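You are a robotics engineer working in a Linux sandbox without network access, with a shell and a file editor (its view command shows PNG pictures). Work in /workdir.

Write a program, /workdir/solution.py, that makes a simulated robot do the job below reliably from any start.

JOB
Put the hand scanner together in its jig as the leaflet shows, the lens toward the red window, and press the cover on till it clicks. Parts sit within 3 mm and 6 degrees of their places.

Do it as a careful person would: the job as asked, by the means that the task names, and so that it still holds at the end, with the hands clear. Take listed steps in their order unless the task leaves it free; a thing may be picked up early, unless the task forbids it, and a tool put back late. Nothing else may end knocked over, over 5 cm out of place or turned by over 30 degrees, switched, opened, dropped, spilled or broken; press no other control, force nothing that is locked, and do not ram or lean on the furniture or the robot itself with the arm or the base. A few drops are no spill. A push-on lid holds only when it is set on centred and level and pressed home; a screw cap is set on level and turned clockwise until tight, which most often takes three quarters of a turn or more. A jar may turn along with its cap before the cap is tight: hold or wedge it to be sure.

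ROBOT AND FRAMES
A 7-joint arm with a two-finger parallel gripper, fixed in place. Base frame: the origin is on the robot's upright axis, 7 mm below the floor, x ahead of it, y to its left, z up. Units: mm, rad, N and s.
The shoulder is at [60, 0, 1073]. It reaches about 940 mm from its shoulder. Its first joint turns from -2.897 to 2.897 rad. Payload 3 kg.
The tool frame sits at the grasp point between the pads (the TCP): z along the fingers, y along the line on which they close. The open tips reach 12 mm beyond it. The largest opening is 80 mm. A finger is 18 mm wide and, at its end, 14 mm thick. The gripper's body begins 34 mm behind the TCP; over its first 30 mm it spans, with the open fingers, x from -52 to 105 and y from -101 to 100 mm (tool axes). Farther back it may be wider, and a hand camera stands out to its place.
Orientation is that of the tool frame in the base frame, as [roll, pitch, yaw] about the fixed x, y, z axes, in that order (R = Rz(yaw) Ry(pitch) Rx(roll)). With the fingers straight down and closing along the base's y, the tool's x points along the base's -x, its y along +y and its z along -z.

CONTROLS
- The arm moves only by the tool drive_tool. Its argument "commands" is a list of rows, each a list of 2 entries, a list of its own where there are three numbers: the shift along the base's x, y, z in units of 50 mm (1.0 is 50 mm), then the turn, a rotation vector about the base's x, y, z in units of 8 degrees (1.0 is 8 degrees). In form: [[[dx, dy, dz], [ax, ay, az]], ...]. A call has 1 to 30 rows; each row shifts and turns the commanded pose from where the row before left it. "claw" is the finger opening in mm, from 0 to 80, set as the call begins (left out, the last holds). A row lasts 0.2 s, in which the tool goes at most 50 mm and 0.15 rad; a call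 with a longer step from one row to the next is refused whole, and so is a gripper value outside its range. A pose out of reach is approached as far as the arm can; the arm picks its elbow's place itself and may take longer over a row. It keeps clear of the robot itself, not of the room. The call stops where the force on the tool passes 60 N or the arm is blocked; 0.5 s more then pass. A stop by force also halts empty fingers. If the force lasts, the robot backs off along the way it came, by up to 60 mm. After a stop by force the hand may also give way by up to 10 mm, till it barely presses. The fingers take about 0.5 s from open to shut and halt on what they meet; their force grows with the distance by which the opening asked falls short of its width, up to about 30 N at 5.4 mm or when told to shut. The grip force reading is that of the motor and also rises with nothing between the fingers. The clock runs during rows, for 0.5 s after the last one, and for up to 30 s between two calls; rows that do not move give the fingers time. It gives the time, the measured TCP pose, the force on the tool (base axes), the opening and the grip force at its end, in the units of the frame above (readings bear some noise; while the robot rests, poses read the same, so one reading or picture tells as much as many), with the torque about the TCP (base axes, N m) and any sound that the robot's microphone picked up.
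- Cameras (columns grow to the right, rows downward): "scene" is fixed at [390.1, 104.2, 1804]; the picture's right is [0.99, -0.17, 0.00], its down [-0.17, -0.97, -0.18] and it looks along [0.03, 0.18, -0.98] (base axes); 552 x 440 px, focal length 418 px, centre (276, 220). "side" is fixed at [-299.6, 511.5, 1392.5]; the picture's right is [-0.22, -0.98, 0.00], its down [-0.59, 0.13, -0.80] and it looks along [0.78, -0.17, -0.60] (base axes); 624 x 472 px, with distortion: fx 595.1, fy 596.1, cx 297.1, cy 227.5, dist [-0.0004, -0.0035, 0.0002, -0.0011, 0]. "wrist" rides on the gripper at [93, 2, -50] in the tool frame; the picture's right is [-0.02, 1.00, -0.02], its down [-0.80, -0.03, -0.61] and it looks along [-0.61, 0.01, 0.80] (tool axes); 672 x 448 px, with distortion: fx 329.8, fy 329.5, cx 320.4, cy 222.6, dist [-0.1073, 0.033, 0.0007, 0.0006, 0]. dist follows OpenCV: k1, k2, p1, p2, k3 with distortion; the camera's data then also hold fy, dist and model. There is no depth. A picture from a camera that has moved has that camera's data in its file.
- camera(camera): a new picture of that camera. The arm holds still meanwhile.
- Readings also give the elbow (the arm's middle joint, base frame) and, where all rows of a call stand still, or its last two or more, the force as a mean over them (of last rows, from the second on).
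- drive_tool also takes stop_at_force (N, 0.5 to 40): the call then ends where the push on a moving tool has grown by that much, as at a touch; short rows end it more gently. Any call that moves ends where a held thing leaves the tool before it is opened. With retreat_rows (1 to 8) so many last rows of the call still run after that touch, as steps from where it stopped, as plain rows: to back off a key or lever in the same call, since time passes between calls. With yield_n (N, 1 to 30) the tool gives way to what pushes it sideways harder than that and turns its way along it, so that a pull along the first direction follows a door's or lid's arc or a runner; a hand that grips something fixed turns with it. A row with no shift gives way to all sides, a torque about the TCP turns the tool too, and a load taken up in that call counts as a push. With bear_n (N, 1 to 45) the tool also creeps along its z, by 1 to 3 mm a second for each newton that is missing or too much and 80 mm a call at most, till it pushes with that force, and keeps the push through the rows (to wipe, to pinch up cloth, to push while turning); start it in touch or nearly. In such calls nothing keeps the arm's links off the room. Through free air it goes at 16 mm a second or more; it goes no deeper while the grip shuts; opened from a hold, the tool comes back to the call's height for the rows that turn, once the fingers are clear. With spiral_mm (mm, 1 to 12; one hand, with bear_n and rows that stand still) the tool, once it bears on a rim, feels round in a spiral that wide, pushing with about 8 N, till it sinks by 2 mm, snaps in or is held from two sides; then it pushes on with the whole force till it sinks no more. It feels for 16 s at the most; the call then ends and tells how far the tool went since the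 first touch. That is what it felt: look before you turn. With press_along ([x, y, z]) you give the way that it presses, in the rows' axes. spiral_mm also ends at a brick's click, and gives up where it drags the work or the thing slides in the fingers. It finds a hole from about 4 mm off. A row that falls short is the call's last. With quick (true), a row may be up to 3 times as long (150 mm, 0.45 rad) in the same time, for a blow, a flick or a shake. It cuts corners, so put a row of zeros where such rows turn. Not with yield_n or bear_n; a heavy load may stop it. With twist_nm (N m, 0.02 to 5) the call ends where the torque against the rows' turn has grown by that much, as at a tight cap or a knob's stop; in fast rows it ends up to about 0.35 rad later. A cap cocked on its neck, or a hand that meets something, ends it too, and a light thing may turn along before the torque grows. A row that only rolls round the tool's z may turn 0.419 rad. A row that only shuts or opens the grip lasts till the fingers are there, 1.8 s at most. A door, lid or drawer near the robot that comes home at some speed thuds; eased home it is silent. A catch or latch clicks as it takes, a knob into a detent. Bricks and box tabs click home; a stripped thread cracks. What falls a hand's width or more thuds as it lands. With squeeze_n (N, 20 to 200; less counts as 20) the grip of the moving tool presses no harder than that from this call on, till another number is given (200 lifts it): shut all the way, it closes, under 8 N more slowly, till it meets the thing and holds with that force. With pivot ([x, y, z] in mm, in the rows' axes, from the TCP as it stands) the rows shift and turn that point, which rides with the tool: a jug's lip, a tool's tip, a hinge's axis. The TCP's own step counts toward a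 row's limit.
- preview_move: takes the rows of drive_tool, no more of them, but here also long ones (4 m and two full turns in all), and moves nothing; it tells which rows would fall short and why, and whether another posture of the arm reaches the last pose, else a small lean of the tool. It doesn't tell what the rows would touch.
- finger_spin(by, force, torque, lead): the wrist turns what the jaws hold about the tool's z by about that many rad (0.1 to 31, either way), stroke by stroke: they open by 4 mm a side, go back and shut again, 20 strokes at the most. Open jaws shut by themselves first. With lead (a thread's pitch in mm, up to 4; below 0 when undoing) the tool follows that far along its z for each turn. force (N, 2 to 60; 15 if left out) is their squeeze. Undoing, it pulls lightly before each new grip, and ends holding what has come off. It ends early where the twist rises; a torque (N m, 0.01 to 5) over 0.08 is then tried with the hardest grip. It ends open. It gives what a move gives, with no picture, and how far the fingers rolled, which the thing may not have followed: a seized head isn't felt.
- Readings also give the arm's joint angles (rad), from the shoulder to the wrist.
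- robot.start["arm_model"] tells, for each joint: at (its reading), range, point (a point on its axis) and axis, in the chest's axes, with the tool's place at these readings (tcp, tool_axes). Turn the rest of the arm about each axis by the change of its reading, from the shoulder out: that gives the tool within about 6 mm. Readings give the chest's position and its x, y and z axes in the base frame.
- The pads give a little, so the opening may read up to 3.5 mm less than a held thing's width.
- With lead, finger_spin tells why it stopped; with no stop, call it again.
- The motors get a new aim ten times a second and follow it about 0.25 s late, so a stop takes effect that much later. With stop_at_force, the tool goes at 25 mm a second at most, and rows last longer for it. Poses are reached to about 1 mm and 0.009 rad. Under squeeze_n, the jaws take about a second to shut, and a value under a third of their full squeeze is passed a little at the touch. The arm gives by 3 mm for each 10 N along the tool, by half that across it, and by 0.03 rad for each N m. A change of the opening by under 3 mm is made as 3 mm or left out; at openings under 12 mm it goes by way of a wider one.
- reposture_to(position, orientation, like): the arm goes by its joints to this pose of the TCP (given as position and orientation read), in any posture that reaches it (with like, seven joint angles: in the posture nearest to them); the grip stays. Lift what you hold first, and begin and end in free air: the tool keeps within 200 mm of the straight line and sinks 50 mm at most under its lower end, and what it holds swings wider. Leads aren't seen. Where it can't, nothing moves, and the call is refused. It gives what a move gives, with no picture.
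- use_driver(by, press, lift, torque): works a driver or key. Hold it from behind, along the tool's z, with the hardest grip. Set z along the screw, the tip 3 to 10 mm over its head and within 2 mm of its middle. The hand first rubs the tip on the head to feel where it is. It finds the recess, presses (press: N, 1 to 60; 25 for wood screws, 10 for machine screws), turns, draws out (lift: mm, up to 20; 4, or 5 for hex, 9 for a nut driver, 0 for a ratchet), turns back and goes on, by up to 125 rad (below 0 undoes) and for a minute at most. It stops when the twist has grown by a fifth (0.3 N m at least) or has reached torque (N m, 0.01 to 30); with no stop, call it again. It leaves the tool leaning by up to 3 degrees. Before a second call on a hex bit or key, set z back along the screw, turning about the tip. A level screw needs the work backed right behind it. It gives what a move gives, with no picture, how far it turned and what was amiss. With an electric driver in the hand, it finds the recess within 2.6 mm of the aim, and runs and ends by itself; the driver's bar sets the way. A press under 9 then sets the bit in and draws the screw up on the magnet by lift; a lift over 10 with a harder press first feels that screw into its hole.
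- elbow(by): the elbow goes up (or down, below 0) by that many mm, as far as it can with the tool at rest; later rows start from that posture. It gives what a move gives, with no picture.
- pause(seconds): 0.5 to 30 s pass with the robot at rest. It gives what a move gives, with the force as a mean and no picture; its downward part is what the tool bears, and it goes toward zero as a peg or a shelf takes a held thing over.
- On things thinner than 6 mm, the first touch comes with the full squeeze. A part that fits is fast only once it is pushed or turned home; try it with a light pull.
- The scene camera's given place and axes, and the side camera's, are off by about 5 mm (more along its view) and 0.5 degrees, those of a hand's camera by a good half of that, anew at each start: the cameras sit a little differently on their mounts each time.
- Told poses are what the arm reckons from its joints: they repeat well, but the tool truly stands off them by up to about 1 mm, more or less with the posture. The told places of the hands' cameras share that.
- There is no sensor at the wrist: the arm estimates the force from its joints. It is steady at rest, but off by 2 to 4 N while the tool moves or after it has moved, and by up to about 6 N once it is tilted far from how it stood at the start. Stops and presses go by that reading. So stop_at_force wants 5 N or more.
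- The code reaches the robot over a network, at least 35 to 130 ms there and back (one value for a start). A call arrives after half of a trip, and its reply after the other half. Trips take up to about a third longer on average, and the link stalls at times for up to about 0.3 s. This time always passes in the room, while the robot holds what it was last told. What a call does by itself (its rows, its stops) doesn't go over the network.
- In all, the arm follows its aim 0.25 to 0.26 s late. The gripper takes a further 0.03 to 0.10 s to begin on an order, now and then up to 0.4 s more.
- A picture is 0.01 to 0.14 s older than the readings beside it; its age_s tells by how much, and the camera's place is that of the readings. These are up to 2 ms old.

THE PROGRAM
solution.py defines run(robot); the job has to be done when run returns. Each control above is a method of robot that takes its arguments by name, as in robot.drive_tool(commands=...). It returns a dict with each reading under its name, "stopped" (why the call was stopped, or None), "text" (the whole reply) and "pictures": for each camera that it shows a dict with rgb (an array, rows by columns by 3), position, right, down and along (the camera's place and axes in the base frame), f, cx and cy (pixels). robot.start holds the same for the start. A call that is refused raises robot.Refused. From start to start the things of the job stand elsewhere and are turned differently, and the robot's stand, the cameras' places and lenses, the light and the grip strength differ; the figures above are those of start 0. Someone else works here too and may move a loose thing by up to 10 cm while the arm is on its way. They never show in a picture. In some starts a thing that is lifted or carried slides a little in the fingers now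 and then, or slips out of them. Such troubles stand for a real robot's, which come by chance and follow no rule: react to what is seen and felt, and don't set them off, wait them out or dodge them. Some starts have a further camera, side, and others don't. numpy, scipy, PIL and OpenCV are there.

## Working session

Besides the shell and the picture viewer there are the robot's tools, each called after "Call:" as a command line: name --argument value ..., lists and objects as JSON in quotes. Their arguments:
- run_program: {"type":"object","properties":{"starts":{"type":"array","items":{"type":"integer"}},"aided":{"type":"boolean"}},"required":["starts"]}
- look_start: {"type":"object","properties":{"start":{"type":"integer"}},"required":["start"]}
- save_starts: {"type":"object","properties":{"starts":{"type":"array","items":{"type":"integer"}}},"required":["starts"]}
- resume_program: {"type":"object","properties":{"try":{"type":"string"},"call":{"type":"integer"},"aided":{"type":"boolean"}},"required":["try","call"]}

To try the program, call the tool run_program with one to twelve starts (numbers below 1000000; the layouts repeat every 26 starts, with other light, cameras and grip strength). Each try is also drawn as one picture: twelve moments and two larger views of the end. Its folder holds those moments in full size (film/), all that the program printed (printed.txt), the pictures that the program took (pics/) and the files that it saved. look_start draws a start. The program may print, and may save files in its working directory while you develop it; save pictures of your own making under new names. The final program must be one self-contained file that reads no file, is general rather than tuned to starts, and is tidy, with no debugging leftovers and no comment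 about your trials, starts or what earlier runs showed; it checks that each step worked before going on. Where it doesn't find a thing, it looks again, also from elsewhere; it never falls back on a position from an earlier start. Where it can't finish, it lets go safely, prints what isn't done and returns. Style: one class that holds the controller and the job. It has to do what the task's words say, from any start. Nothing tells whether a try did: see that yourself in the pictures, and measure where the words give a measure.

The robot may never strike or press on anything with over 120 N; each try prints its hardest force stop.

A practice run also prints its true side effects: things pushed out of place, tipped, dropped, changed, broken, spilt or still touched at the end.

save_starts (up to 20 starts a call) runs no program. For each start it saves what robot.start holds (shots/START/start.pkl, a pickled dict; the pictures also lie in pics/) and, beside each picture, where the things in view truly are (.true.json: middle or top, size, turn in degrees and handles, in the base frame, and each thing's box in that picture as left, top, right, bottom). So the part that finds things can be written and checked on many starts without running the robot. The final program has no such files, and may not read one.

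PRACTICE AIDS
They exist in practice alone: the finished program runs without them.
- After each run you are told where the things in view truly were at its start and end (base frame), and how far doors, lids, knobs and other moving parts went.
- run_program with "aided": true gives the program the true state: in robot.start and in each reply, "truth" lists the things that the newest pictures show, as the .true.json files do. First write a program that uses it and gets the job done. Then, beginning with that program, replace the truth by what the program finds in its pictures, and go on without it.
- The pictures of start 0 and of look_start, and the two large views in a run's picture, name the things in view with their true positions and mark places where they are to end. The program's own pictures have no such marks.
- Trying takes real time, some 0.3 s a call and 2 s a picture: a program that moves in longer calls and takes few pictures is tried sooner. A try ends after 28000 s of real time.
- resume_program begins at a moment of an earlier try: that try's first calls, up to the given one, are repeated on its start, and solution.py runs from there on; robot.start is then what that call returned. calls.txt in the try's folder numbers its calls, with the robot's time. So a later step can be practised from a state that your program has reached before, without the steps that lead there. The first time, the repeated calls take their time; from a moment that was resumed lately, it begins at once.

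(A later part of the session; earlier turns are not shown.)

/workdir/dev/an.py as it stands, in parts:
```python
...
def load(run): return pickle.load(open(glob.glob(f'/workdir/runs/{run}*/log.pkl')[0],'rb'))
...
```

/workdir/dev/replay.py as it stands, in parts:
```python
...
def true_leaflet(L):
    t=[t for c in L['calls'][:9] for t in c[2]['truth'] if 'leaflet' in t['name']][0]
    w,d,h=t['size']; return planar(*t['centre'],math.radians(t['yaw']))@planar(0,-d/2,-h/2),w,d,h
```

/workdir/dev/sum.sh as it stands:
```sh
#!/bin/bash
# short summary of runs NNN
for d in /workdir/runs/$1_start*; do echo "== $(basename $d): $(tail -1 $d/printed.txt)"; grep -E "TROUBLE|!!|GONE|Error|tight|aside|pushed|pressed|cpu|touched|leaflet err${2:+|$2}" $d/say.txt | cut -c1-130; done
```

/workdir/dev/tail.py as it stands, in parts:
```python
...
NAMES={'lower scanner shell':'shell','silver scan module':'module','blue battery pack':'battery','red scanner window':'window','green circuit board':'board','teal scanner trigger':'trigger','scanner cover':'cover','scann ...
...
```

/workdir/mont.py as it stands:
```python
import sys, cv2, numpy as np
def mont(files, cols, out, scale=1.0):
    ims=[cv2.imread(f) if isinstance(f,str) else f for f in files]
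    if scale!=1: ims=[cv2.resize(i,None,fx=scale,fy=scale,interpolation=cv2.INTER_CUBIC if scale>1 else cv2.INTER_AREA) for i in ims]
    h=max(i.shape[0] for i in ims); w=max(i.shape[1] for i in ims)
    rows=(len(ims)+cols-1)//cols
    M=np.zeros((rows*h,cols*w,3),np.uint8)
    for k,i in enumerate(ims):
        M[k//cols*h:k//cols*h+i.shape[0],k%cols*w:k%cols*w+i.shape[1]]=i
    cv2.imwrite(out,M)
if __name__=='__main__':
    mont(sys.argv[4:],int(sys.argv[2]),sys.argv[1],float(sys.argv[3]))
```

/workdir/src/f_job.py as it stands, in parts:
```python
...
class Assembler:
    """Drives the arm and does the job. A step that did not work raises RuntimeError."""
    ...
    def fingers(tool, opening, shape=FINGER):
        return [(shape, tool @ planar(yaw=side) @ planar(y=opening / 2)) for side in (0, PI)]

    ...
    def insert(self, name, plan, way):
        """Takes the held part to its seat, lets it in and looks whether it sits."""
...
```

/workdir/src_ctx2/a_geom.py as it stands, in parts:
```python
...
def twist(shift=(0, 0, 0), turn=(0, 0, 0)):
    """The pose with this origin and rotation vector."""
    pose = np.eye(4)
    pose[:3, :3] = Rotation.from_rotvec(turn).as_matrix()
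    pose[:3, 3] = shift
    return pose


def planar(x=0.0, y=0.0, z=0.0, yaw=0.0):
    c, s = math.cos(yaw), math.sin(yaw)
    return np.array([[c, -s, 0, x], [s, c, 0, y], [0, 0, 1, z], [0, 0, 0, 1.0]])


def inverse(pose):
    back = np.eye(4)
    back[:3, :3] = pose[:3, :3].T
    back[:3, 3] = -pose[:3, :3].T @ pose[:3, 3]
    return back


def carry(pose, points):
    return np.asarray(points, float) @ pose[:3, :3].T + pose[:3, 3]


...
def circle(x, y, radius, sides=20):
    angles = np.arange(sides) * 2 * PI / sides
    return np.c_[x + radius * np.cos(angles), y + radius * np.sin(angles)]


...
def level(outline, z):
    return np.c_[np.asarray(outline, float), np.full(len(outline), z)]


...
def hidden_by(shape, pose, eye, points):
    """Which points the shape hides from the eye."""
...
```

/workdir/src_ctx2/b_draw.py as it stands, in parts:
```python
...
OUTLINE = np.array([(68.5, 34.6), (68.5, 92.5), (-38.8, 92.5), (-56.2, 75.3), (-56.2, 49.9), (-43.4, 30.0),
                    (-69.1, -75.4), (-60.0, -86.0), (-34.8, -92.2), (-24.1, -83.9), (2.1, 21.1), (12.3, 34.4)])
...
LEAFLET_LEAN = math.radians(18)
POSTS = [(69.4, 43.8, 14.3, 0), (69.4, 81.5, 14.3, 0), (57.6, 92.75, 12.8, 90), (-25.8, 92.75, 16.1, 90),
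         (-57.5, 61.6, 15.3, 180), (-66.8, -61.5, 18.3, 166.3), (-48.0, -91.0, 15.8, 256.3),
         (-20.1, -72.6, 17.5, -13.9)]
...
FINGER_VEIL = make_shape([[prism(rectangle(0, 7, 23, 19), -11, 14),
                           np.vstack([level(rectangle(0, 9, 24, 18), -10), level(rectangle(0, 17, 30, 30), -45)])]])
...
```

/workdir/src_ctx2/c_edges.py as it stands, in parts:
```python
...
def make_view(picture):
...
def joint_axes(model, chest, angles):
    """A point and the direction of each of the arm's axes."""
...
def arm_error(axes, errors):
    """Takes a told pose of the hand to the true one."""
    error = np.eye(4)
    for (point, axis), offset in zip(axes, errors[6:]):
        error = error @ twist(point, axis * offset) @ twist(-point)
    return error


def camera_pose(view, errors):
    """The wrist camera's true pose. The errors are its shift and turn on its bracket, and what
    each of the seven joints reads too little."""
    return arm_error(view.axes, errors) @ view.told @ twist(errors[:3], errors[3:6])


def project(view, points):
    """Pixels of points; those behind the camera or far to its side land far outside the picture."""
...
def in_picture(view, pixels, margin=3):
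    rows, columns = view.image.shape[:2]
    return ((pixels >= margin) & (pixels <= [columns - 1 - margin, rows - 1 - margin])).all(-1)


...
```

```bash
cd /workdir; dev/sum.sh 014 'sits window|calibr' | uniq | grep -v "no way"; grep -E "^2(2[0-9]) " runs/014_start1/say.txt | grep -v TROU; grep -E " at (shell|board)" runs/014*/say.txt | cut -c6-
```

```text
== 014_start1: Not done: window, cover not in place.
22 calibrated 0.72 1.00 [0.9 2.2 4.1] 732.31
24 touched True 0.38
25 calibrated 0.72 0.00 [1.0 2.4 3.8] 732.61 [0.1 -0.0 0.3]
25 leaflet err [2.2 2.6 -0.4] 5.00 0.69
102 sits window [[-0.7 -0.4 0.5]] 0.36 True [true [-0.7 0.3 -0.6] 179.9 0]
102 aside board 5.90 [255.0 49.0 -0.0] 14.61 20.15
163 pushed [0.1 -1.1 0.6] [0.6 -1.6 -0.7]
183 pressed -0.28 [-7.8 -15.0 49.0] False
225 cpu 134.28
== 014_start2: Not done: window, board, battery, trigger, cover not in place.
22 calibrated 0.78 0.93 [0.9 1.5 1.5] 736.30
24 touched True 0.81
25 calibrated 0.78 0.00 [0.9 1.9 0.8] 736.90 [-0.0 0.3 0.6]
25 leaflet err [1.9 1.1 -0.1] 6.00 1.03
44 pushed [-0.0 -0.2 0.3] [0.9 -0.5 0.3]
104 sits window [[-2.3 2.1 -3.3]] 0.70 False [true [-0.9 3.0 -3.4] 179.0 1]
113 cpu 123.37
== 014_start3: Not done: battery, trigger, cover not in place.
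22 calibrated 0.77 0.93 [0.8 -1.3 -8.5] 739.26
24 touched True 0.69
25 calibrated 0.77 -0.00 [0.8 -0.9 -9.0] 739.76 [0.3 -0.1 0.5]
25 leaflet err [2.3 -0.1 0.2] 5.00 0.71
102 sits window [[1.3 -1.6 0.4]] 3.04 True [true [0.4 -1.7 0.8] -178.3 0]
109 TROUBLE the board is not where it was
127 TROUBLE the board does not lie in the fingers as it should
128 tight route 7 10
133 tight route 7 10
145   !! stopped in row 18: the held thing left the tool; the commanded pose is now the measured one
145 TROUBLE the board slipped out of the fingers
152 GONE battery
168   !! stopped in row 2: the held thing left the tool; the commanded pose is now the measured one
168 TROUBLE the board slipped out of the fingers
175 GONE battery
210 TROUBLE the battery is not where it was
227 cpu 72.58
== 014_start4: Done: the scanner is together.
22 calibrated 0.79 0.87 [0.5 1.2 -1.6] 747.03
24 touched True 0.36
25 calibrated 0.79 -0.00 [0.5 1.4 -1.8] 747.29 [0.2 -0.1 0.3]
25 leaflet err [-1.4 6.5 -0.2] 5.00 -0.13
44 pushed [-0.1 0.3 0.9] [0.1 0.5 1.0]
51 aside module 10.12 [-257.5 4.0 -0.0] 23.69 39.99
124 sits window [[-0.8 0.1 -0.9]] 0.33 True [true [-0.0 0.3 0.0] 180.0 0]
171 pushed [0.0 0.8 3.1] [4.1 0.2 2.9]
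192 pressed 0.58 [-9.7 -9.1 53.2] False
247 pushed [0.3 0.5 1.6] [-0.2 1.0 3.5]
265   !! heard: snap
265 pressed 0.67 [-11.5 -8.5 37.4] True
270 cpu 66.74
225 cpu 134.28
014_start1/say.txt:25 at shell [true [-0.4 0.3 -0.5] -0.1 0]
014_start1/say.txt:25 at board [true [0.1 0.4 -1.7] 0.7 0]
014_start2/say.txt:25 at shell [true [-0.9 0.6 0.3] 0.3 0]
014_start2/say.txt:25 at board [true [-0.0 1.4 -0.1] -0.4 0]
014_start3/say.txt:25 at shell [true [-0.5 -1.2 0.3] -0.1 0]
014_start3/say.txt:25 at board [true [-1.0 -1.2 -0.3] 0.1 0]
014_start4/say.txt:25 at shell [true [-0.1 0.2 0.9] -0.2 0]
014_start4/say.txt:25 at board [true [-0.5 -0.2 -0.3] -0.4 0]
```

```bash
cd /workdir; grep -E "^21[0-9] " runs/014_start1/say.txt | grep -v TROU; python3 - <<'E'
import sys,pickle,cv2,numpy as np
sys.path.insert(0,'/workdir'); from mont import mont
gam=lambda im:(255*(im/255.)**.6).astype(np.uint8); ims=[]
for r,ns in ((1,(102,216)),(2,(104,)),(3,(102,))):
  L=pickle.load(open(f'runs/014_start{r}/log.pkl','rb'))
  for n,name,pose,px in L['shown']:
    if name=='window' and n in ns:
      for m in (n-2,n):
        im=gam(L['calls'][m-1][2]['pictures']['wrist']['rgb'][:,:,::-1]); c=px.mean(0).astype(int) if m==n or n!=216 else np.array([380,200])
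        lo=c-60; im=cv2.resize(im[lo[1]:lo[1]+120,lo[0]:lo[0]+120],None,fx=3,fy=3,interpolation=cv2.INTER_CUBIC)
        if m==n:
          for q in (px-lo+.5)*3-.5: cv2.circle(im,tuple(np.round(q*8).astype(int).tolist()),3,(0,255,0),-1,cv2.LINE_AA,3)
        ims.append(im)
mont(ims,4,'v/a.png')
E
```

```text
212 refit trigger 0.70 0.96 [0.1 0.8 0.3] 2.82
212 sits trigger [[-0.8 -0.1 0.6]] 3.49 True [true [-0.4 0.5 0.7] -0.6 4]
216 refit shell 0.58 0.74 [-0.3 0.5 -0.3] 0.11
216 refit module 0.80 0.79 [0.7 -0.3 -0.5] 0.66
216 refit window 0.46 0.51 [2.5 2.4 0.2] 0.53
216 refit board 0.77 0.59 [0.7 -0.5 -0.7] 0.43
216 refit battery 0.78 0.97 [0.6 -0.3 -0.5] 0.22
216 refit trigger 0.73 0.96 [-0.3 0.4 -0.4] 3.65
```

View /workdir/v/a.png

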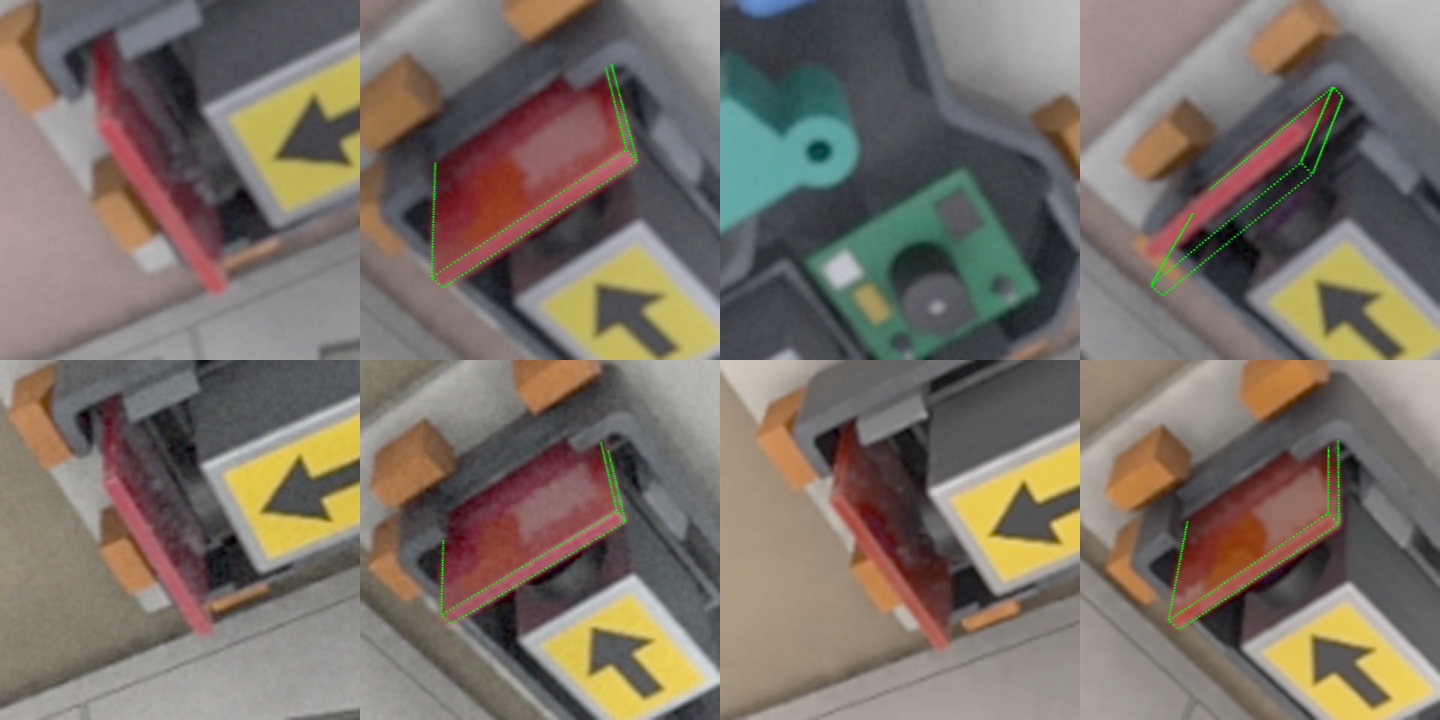

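```bash
cd /workdir; cat > dev/hist.py <<'E'
import pickle,sys
for r in sys.argv[2:]:
  L=pickle.load(open(f'/workdir/runs/{r}/log.pkl','rb')); last=None; out=[]
  for n,(c,k,o) in enumerate(L['calls'],1):
    for t in o.get('truth') or ():
        if sys.argv[1] in t['name']:
            cur=(*map(int,t['centre']),int(t['yaw']),t['tilt'])
            if cur!=last: out.append(f'{n}:{cur}')
            last=cur
  print(r,*out[-7:])
E
python3 dev/hist.py window 014_start{1,2,3,4} 012_start{0,1};python3 dev/hist.py trigger 014_start{1,4} 012_start0; grep -E "^(16[0-9]|17[0-9]|18[0-9]) " runs/014_start1/say.txt | cut -c1-100; grep -E "^(9[0-9]) " runs/014_start1/say.txt | cut -c1-100
```

```text
014_start1 93:(450, 507, 779, 140, 0) 94:(448, 507, 778, 140, 0) 95:(448, 507, 775, 140, 0) 97:(448, 507, 766, 139, 0) 162:(448, 506, 766, 139, 1) 163:(450, 504, 766, 139, 9) 205:(450, 505, 766, 139, 9)
014_start2 91:(570, 339, 838, 120, 1) 93:(570, 339, 789, 120, 1) 95:(571, 339, 780, 121, 0) 96:(568, 340, 780, 121, 0) 97:(568, 340, 776, 121, 0) 99:(568, 341, 767, 122, 0) 100:(569, 341, 767, 122, 1)
014_start3 87:(662, 212, 771, 51, 1) 88:(662, 211, 801, 51, 1) 90:(594, 467, 840, 134, 0) 92:(593, 467, 792, 134, 0) 94:(593, 467, 784, 135, 0) 95:(593, 467, 780, 135, 0) 97:(593, 467, 770, 135, 0)
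014_start4 115:(530, 438, 788, 127, 0) 116:(532, 439, 788, 127, 0) 117:(532, 440, 783, 127, 0) 119:(532, 439, 775, 127, 0) 171:(532, 439, 775, 127, 1) 174:(532, 439, 775, 127, 0) 246:(532, 440, 775, 127, 0)
012_start0 197:(601, 434, 775, 137, 0) 225:(601, 435, 775, 137, 0) 226:(601, 434, 775, 137, 0) 248:(601, 435, 775, 137, 0) 258:(601, 434, 775, 137, 0) 270:(602, 434, 775, 137, 0) 272:(601, 433, 775, 137, 0)
012_start1 167:(448, 506, 767, -41, 3) 168:(449, 507, 767, -41, 2) 169:(450, 506, 767, -41, 3) 171:(449, 506, 766, -41, 0) 187:(450, 506, 767, -41, 3) 188:(450, 506, 767, -41, 2) 189:(449, 506, 766, -41, 0)
014_start1 197:(704, 271, 755, 53, 0) 198:(704, 271, 785, 53, 0) 200:(365, 513, 842, -43, 1) 202:(364, 511, 793, -43, 1) 204:(364, 511, 784, -43, 1) 205:(364, 511, 767, -43, 1) 207:(364, 510, 766, -43, 4)
014_start4 214:(461, 457, 791, -55, 1) 215:(463, 457, 791, -55, 1) 216:(461, 458, 792, -55, 1) 217:(462, 458, 777, -55, 1) 219:(462, 457, 776, -55, 4) 264:(462, 458, 776, -55, 4) 266:(462, 457, 776, -55, 4)
012_start0 221:(530, 438, 790, -45, 1) 222:(530, 440, 790, -45, 1) 223:(529, 440, 790, -45, 1) 224:(529, 441, 776, -45, 1) 226:(529, 440, 776, -45, 4) 270:(530, 440, 776, -45, 4) 272:(529, 439, 776, -45, 4)
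160 held battery 0.67 0.97 [0.4 0.0 -0.3] [-0.1 -0.2 -0.0]
160 refit shell 0.53 None [-0.0 -0.1 0.3] 0.25
161 aimed [0.8 0.1 15.0] [-0.2 -0.2 -0.2]
162 lowered [-0.1 -0.8 9.2] True [0.0 -1.4 -0.1]
163 pushed [0.1 -1.1 0.6] [0.6 -1.6 -0.7]
164 held battery 0.66 0.99 [0.5 -0.2 -0.1] [0.3 -0.1 -0.2]
170 refit battery 0.83 0.94 [-0.4 0.7 0.3] 0.39
170 sits battery [[-0.5 -1.6 0.5]] 0.68 True [true [-0.5 -0.0 0.3] -0.2 0]
183 pressed -0.28 [-7.8 -15.0 49.0] False
188 refit battery 0.84 0.96 [0.3 0.9 -0.1] 0.46
188 sits battery [[-1.1 -1.0 0.4]] 0.67 True [true [-0.2 -0.1 0.2] -0.1 0]
188 PLAN trigger 2.05 22.62 40.62 0 [17.0 -6.8 28.8] 0.00 -0.05
90 held window 0.80 0.78 [0.0 0.1 0.4] [-0.2 0.0 0.1]
90 refit shell 0.66 0.97 [0.2 0.0 0.0] 0.25
92 held window 0.86 0.92 [0.0 -0.3 -0.0] [0.4 0.0 0.8]
92 refit shell 0.59 0.95 [-0.0 -0.0 0.3] 0.23
94 aimed [-0.1 -0.5 3.7] [-0.3 -0.3 -0.1]
95 lowered [0.2 -0.3 -0.0] False [0.4 -1.2 1.1]
96 held window 0.88 0.94 [0.0 0.0 -0.0] [-0.1 0.0 0.2]
```

```bash
cd /workdir; ls shots/22 shots/22/pics start0/pics v | head -80; python3 - <<'E'
import json,glob
for f in sorted(glob.glob('/workdir/shots/22/pics/*.true.json'))[:1]:
    d=json.load(open(f)); 
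    print(type(d), d.keys() if isinstance(d,dict) else len(d))
    for t in (d if isinstance(d,list) else d.get('things',[])): 
        if 'scan' in t['name'] or 'place' in t['name']: print(t)
E
```

```text
shots/22:
pics
start.pkl

shots/22/pics:
000_scene.json
000_scene.png
000_scene.true.json
000_side.json
000_side.png
000_side.true.json
000_wrist.json
000_wrist.png
000_wrist.true.json

start0/pics:
000_scene.json
000_scene.png
000_side.json
000_side.png
000_wrist.json
000_wrist.png

v:
a.png
b.png
<class 'dict'> dict_keys(['time_s', 'things'])
{'name': 'lower scanner shell', 'centre': [351.0, 544.0, 750.0], 'size': [138.0, 185.0, 33.0], 'yaw': -25.0, 'tilt': 0, 'foot_top_z': [734.0, 767.0], 'box': [155, 234, 209, 326]}
{'name': 'silver scan module', 'centre': [781.0, 286.0, 753.0], 'size': [42.0, 28.0, 39.0], 'yaw': -58.0, 'tilt': 0, 'foot_top_z': [734.0, 773.0], 'box': [362, 174, 381, 191]}
{'name': 'red scanner window', 'centre': [694.0, 228.0, 759.0], 'size': [3.0, 41.0, 41.0], 'yaw': 52.0, 'tilt': 0, 'foot_top_z': [738.0, 779.0], 'box': [370, 214, 388, 227]}
{'name': 'teal scanner trigger', 'centre': [238.0, 682.0, 747.0], 'size': [39.0, 25.0, 27.0], 'yaw': 84.0, 'tilt': 0, 'foot_top_z': [734.0, 761.0], 'box': [108, 284, 124, 303]}
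{'name': 'scanner cover', 'centre': [613.0, 338.0, 747.0], 'size': [138.0, 185.0, 26.0], 'yaw': -164.0, 'tilt': 0, 'foot_top_z': [734.0, 760.0], 'box': [289, 197, 363, 264]}
```

```bash
cd /workdir; ls runs | tr '\n' ' ' | cut -c1-900; echo; ls dev; python3 - <<'E'
import sys,pickle,cv2,numpy as np
sys.path.insert(0,'/workdir'); from mont import mont
gam=lambda im:(255*(im/255.)**.6).astype(np.uint8); ims=[]
L=pickle.load(open(f'runs/014_start1/log.pkl','rb'))
for m in (210,214):
    im=gam(L['calls'][m-1][2]['pictures']['wrist']['rgb'][:,:,::-1]); ims.append(cv2.resize(im[90:340,190:460],None,fx=2.5,fy=2.5,interpolation=cv2.INTER_CUBIC))
mont(ims,2,'v/a.png')
E
for d in runs/00[1-7]*; do echo $d $(ls $d/pics | grep -c png); done | tr '\n' ' '
```

```text
003_start21 004_start21 005_start22 007_start10 008_start0 008_start1 008_start10 008_start11 008_start2 008_start3 008_start4 008_start5 008_start6 008_start7 008_start8 008_start9 009_start0 010_start0 011_start0 012_start0 012_start1 013_start1 014_start1 014_start2 014_start3 014_start4 

an.py
ba.py
base.py
cal008.pkl
e1.py
e2.py
e3.py
e4.py
e5.py
ed.py
g1.py
g2.py
g3.py
geo.py
h005.npy
h007.npy
hist.py
params.json
poses008.pkl
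replay.py
see.py
state.pkl
sum.sh
t1.py
t2.py
t3.py
t4.py
t5.py
t6.py
t7.py
tail.py
runs/003_start21 3 runs/004_start21 14 runs/005_start22 59 runs/007_start10 38 
```

View /workdir/v/a.png

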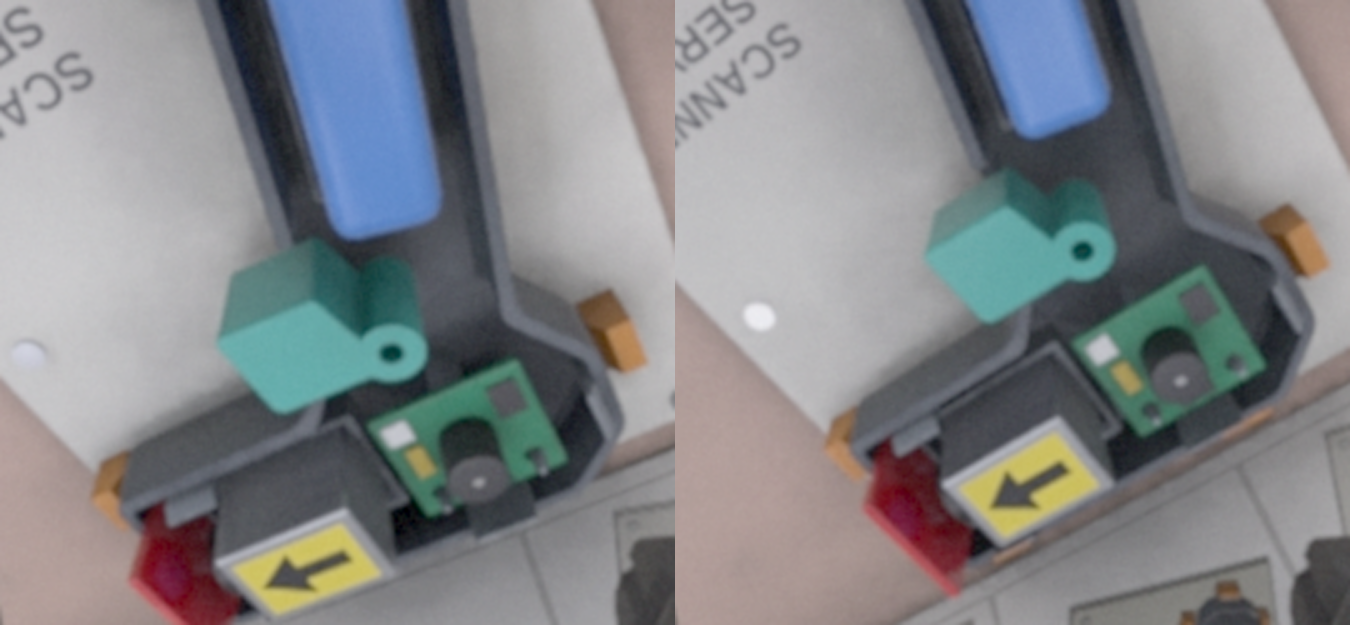

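```bash
cd /workdir; python3 - <<'E'
import sys,pickle,cv2,numpy as np,glob
sys.path.insert(0,'/workdir'); from mont import mont
fs=sorted(glob.glob('runs/004_start21/pics/*.png')); print([f[-13:] for f in fs])
mont([cv2.imread(f) for f in fs],5,'v/a.png',.4)
E
```

```text
['000_scene.png', '/000_side.png', '000_wrist.png', '002_scene.png', '004_wrist.png', '006_wrist.png', '009_wrist.png', '011_wrist.png', '013_wrist.png', '015_wrist.png', '018_wrist.png', '020_wrist.png', '022_wrist.png', '025_wrist.png']
```

View /workdir/v/a.png

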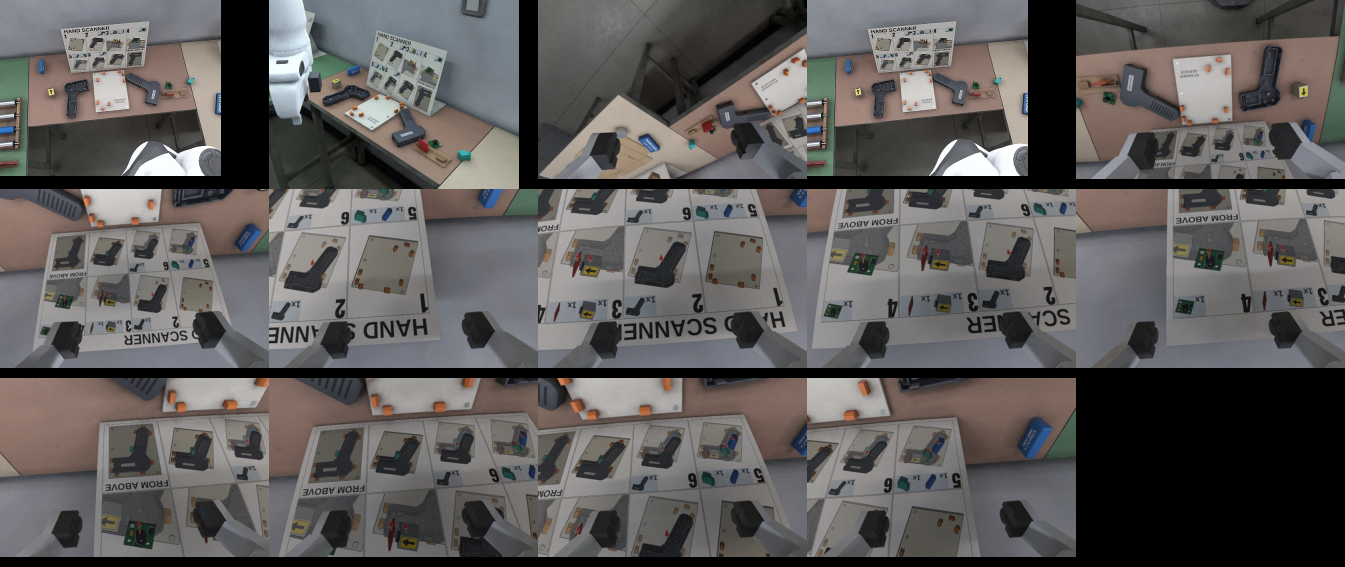

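```bash
cd /workdir; export OMP_NUM_THREADS=1; cat >> dev/replay.py <<'E'
def load(run): return pickle.load(open(f'/workdir/runs/{run}/log.pkl','rb'))
def view_at(L,n):
    o=L['calls'][n-1][2]; v=make_view(o['pictures']['wrist']); v.rgb=o['pictures']['wrist']['rgb']; v.n=n
    d=[c for c in L['calls'][:n] if c[0]!='camera'][-1][2]; S=L['start']
    v.axes=joint_axes(S['arm_model'],twist(S['chest position']),d['joint angles']); v.pose=camera_pose(v,L['errors'])
    br=inverse(twist(S['position'],Rotation.from_euler('xyz',S['orientation']).as_rotvec()))@make_view(S['pictures']['wrist']).told
    v.tool=arm_error(v.axes,L['errors'])@v.told@inverse(br); v.screens=Assembler.fingers(v.tool,d['grip_width'],FINGER_VEIL)
    v.tones=cv2.cvtColor(np.float32(v.image/L['white']),cv2.COLOR_RGB2HSV); v.open=np.ones(v.image.shape[:2],bool)
    v.truth={NAMES.get(t['name'],t['name']):t for t in o.get('truth') or ()}
    return v
def cams(L): return [n for n,c in enumerate(L['calls'],1) if c[0]=='camera']
E
cat > dev/t8.py <<'E'
from replay import *
from mont import mont
C=[]
for r in ('014_start1','014_start3','014_start4','012_start0'):
    L=load(r); P,w,d,h=true_leaflet(L); F=P@twist(turn=(-LEAFLET_LEAN,0,0))
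    G=np.stack(np.meshgrid(np.linspace(.24,.5,520)*w,[0],np.linspace(.3,0,600)*w,indexing='ij'),-1)[:,0].transpose(1,0,2); G=carry(F,G)
    for n in cams(L):
        v=view_at(L,n); px=project(v,G); c=px[::40,::40]
        if not in_picture(v,c).all() or any(hidden_by(s,p,v.pose[:3,3],G[100:500:40,100:420:40].reshape(-1,3)).any() for s,p in v.screens): continue
        C.append((cv2.contourArea(cv2.convexHull(np.float32(c.reshape(-1,2)))),r,n,cv2.remap(v.rgb[:,:,::-1],np.float32(px),None,cv2.INTER_CUBIC)))
C.sort(key=lambda c:-c[0]); print([c[:3] for c in C[:6]])
ims=[np.uint8(255*np.clip(c[3]/np.percentile(c[3],98),0,1)**.7) for c in C[:3]]; pickle.dump(ims,open('/tmp/pan.pkl','wb')); mont(ims,3,'v/a.png')
E
python3 dev/t8.py
```

```text
[(9500.615774061065, '014_start3', 10), (9372.073177151382, '014_start4', 10), (8967.39489641739, '012_start0', 10), (8584.354153858498, '014_start4', 211), (7153.425162951462, '014_start1', 10), (5470.352492097998, '012_start0', 2)]
```

View /workdir/v/a.png

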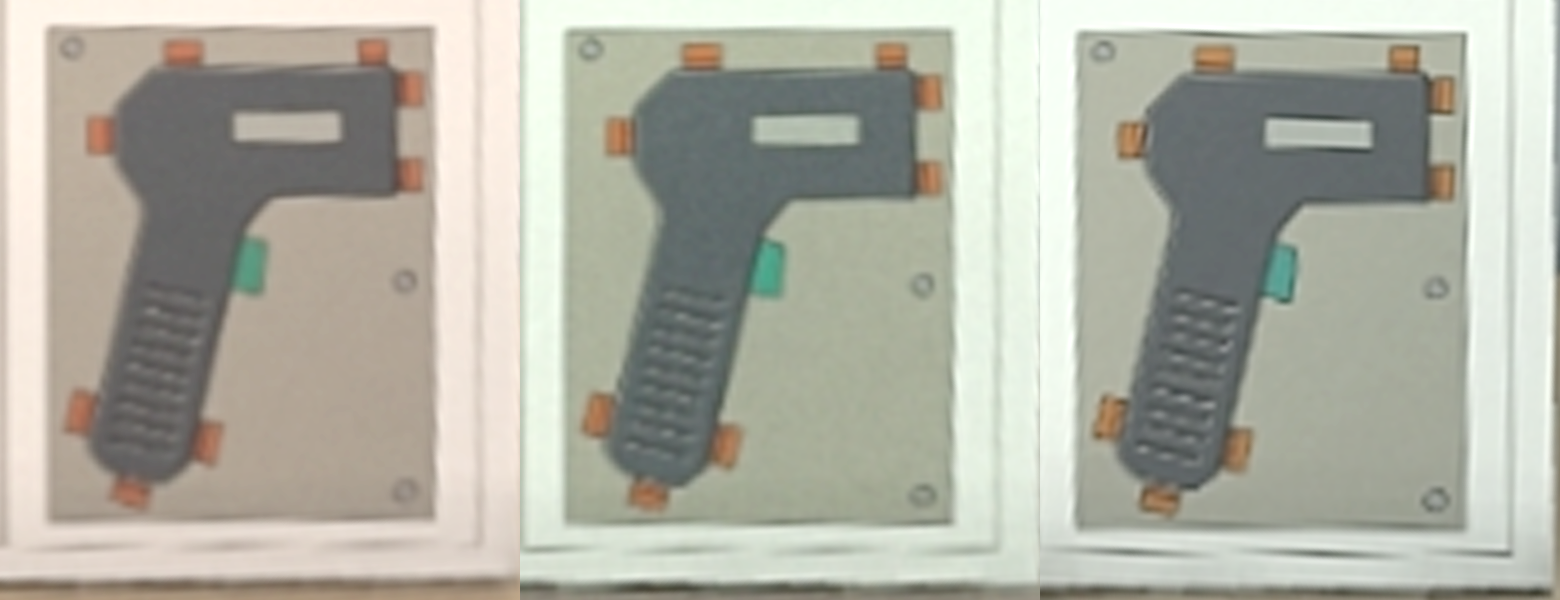

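```bash
cd /workdir; export OMP_NUM_THREADS=1; cat > dev/t9.py <<'E'
from replay import *
from mont import mont
from scipy.optimize import minimize
ims=pickle.load(open('/tmp/pan.pkl','rb')); out=[]
pat=np.array([[x+5.5*math.cos(math.radians(f)),y+5.5*math.sin(math.radians(f))] for x,y,_,f in POSTS])
for im in ims:
    f=im.astype(float); o=np.log(f[...,2]+5)-np.log(f[...,0]+5); o-=np.median(o[300:450,280:380])
    lab,n=ndimage.label(o>.3); c=np.array([ndimage.center_of_mass(lab==i)[::-1] for i in range(1,n+1) if (lab==i).sum()>200])
    g=pat*[2.28,-2.28]+[240,275]; c=c[KDTree(c).query(g)[1]]
    A=np.linalg.lstsq(np.c_[pat,np.ones(8)],c,rcond=None)[0]; T=lambda p:np.c_[p,np.ones(len(p))]@A
    teal=np.log(f[...,1]+5)-np.log(f[...,2]+5); teal-=np.median(teal[300:450,280:380]); teal=teal>.5*np.percentile(teal[230:310,220:280],97)
    cov=cv2.fillPoly(np.zeros(teal.shape,np.uint8),[np.int32(T(OUTLINE)*8)],1,shift=3)>0
    blade=level([(0.9,4.2),(28.6,4.7),(31.5,-18),(8.6,-18.1)],0); sc={}
    for a in np.arange(-20,2,.5):
        m=(cv2.fillPoly(np.zeros(teal.shape,np.uint8),[np.int32(T(carry(planar(-18.4,17.1,0,math.radians(a)),blade)[:,:2])*8)],1,shift=3)>0)&~cov
        sc[a]=(m&teal).sum()/(m|teal).sum()
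    a=max(sc,key=sc.get); print(a,sc[a])
    im=cv2.resize(im,None,fx=2,fy=2)
    for p in (OUTLINE,carry(planar(-18.4,17.1,0,math.radians(a)),blade)[:,:2]): cv2.polylines(im,[np.int32((T(p)*2+.5)*8)],True,(0,0,255),1,cv2.LINE_AA,3)
    out.append(im[360:700,260:620])
mont(out,3,'v/a.png')
E
python3 dev/t9.py
```

```text
-15.5 0.7899449035812672
-14.5 0.7613031914893617
-15.5 0.8121761658031088
```

View /workdir/v/a.png

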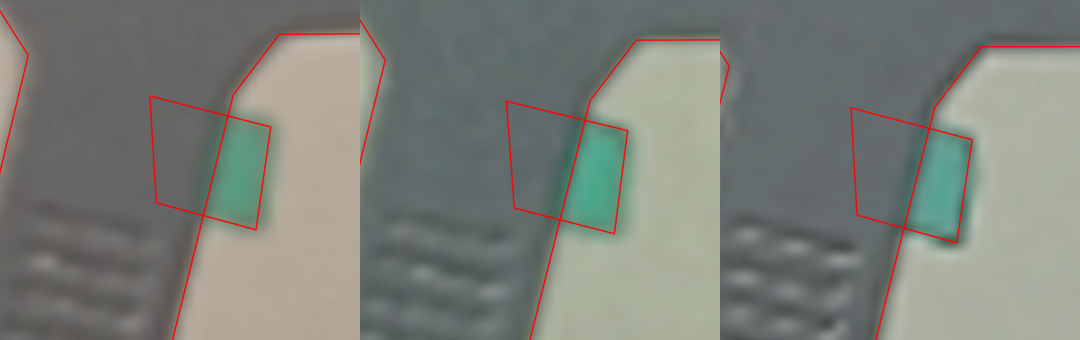

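```bash
cd /workdir; awk '$1>=102 && $1<=227' runs/014_start3/say.txt | grep -vE "no way|refit shell" | cut -c1-110 | head -75; python3 dev/hist.py board 014_start3; python3 dev/see.py 014_start3 103 185 board
```

```text
102 refit window 0.70 0.83 [0.0 -1.9 -0.3] 1.90
102 sits window [[1.3 -1.6 0.4]] 3.04 True [true [0.4 -1.7 0.8] -178.3 0]
102 PLAN board 12.52 13.54 31.54 0 [1.1 -4.0 21.8] 10.00 120.37
104 refit board 0.80 0.52 [0.6 0.0 -0.1] 0.28
106 refit board 0.83 0.50 [0.0 0.1 0.2] 0.64
106 still board [0.5 0.5] 0.83
109 refit board 0.00 None [-0.0 0.0 0.0] 0.69
109 TROUBLE the board is not where it was
116 found board 0.89 [true [-0.5 -1.0 -0.8] 0.5 0]
116 PLAN board 12.50 13.54 31.54 0 [0.0 -2.0 21.9] 0.00 120.35
118 refit board 0.79 0.60 [0.2 -0.2 0.0] 0.67
120 refit board 0.78 0.50 [0.1 0.5 1.2] 0.89
120 still board [0.6 0.5] 0.79
123 refit board 0.76 0.64 [0.0 -0.4 -0.6] 0.75
124 grip 12.10 13.54 64.30 [0.4 -1.4 1.0]
127 held board 0.26 0.47 [-3.8 1.6 -1.0] [-0.1 -8.2 -0.6]
127 TROUBLE the board does not lie in the fingers as it should
128 tight route 7 10
133 PLAN board 8.21 13.54 31.54 0 [-0.0 -5.9 19.6] 20.00 -89.60
133 tight route 7 10
135 refit board 0.89 0.66 [-2.1 -0.8 -0.1] 1.25
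137 refit board 0.88 0.66 [0.1 0.2 -0.6] 0.36
137 still shell [1.0] 0.72
137 still module [0.8] 0.81
137 still window [0.2] 0.00
137 still board [0.7 0.7] 0.90
140 refit board 0.74 0.53 [-0.1 -0.1 0.5] 0.03
141 grip 11.60 13.54 64.00 [1.1 -0.5 2.4]
144 held board 0.68 0.62 [-0.6 1.0 0.5] [0.6 -0.8 0.0]
145   !! stopped in row 18: the held thing left the tool; the commanded pose is now the measured one
145 TROUBLE the board slipped out of the fingers
152 still cover [0.9 0.9] 0.78
152 still battery [0.5] 0.00
152 GONE battery
152 still shell [1.0 0.9 0.9] 0.73
152 still module [0.8 0.8 0.8] 0.81
152 still window [0.8 0.8 0.5] 0.79
152 found board 0.87 [true [-0.5 -0.9 -0.3] 0.1 0]
158 still cover [1.0 1.0] 0.87
158 still trigger [1.0] 0.71
158 still shell [1.0] 0.68
158 found battery 0.96 [true [0.9 0.3 -0.3] -179.5 0]
158 PLAN board 5.34 13.54 31.54 0 [0.0 -2.0 17.9] 0.00 90.35
160 refit board 0.84 0.60 [0.4 -0.1 0.0] 0.62
162 refit board 0.84 0.60 [0.2 0.1 -0.3] 0.30
162 still shell [0.9 0.8] 0.61
162 still module [0.7 0.8] 0.76
162 still window [0.7 0.8] 0.57
162 still board [0.6 0.6] 0.84
165 refit board 0.69 0.48 [-0.0 0.2 0.3] 0.53
166 grip 11.90 13.54 63.90 [0.5 -0.5 0.8]
168   !! stopped in row 2: the held thing left the tool; the commanded pose is now the measured one
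168 TROUBLE the board slipped out of the fingers
175 still cover [0.9 0.9] 0.77
175 still shell [0.9 0.9 0.9] 0.74
175 still module [0.8 0.8 0.8] 0.80
175 still window [0.8 0.8 0.6] 0.77
175 still battery [0.0] 0.00
175 GONE battery
175 found board 0.89 [true [0.3 -0.5 -0.3] -0.6 0]
181 still cover [1.0 0.9] 0.88
181 still trigger [1.0] 0.69
181 still shell [1.0] 0.68
181 found battery 0.96 [true [0.5 0.1 -0.1] -179.5 0]
181 PLAN board 4.87 13.54 31.54 0 [0.0 -2.0 17.9] 0.00 90.35
183 refit board 0.84 0.59 [0.3 0.0 -0.0] 0.72
185 refit board 0.80 0.58 [0.2 0.0 -0.2] 0.49
185 still shell [0.9 0.8] 0.66
185 still module [0.8 0.7] 0.84
185 still window [0.7 0.8] 0.58
185 still board [0.6 0.6] 0.83
188 refit board 0.82 0.51 [-0.2 0.2 0.5] 0.57
189 grip 11.70 13.54 63.90 [1.5 -1.0 1.9]
192 held board 0.67 0.56 [-0.2 0.1 0.5] [-0.3 -0.8 -0.1]
194 held board 0.69 0.59 [-0.1 -0.0 0.1] [0.2 0.0 0.1]
014_start3 191:(592, 403, 786, -135, 0) 193:(542, 518, 846, -46, 0) 195:(542, 517, 798, -46, 0) 197:(542, 517, 788, -46, 1) 198:(542, 520, 788, -46, 1) 199:(542, 520, 776, -46, 1) 201:(542, 520, 776, -46, 0)
```

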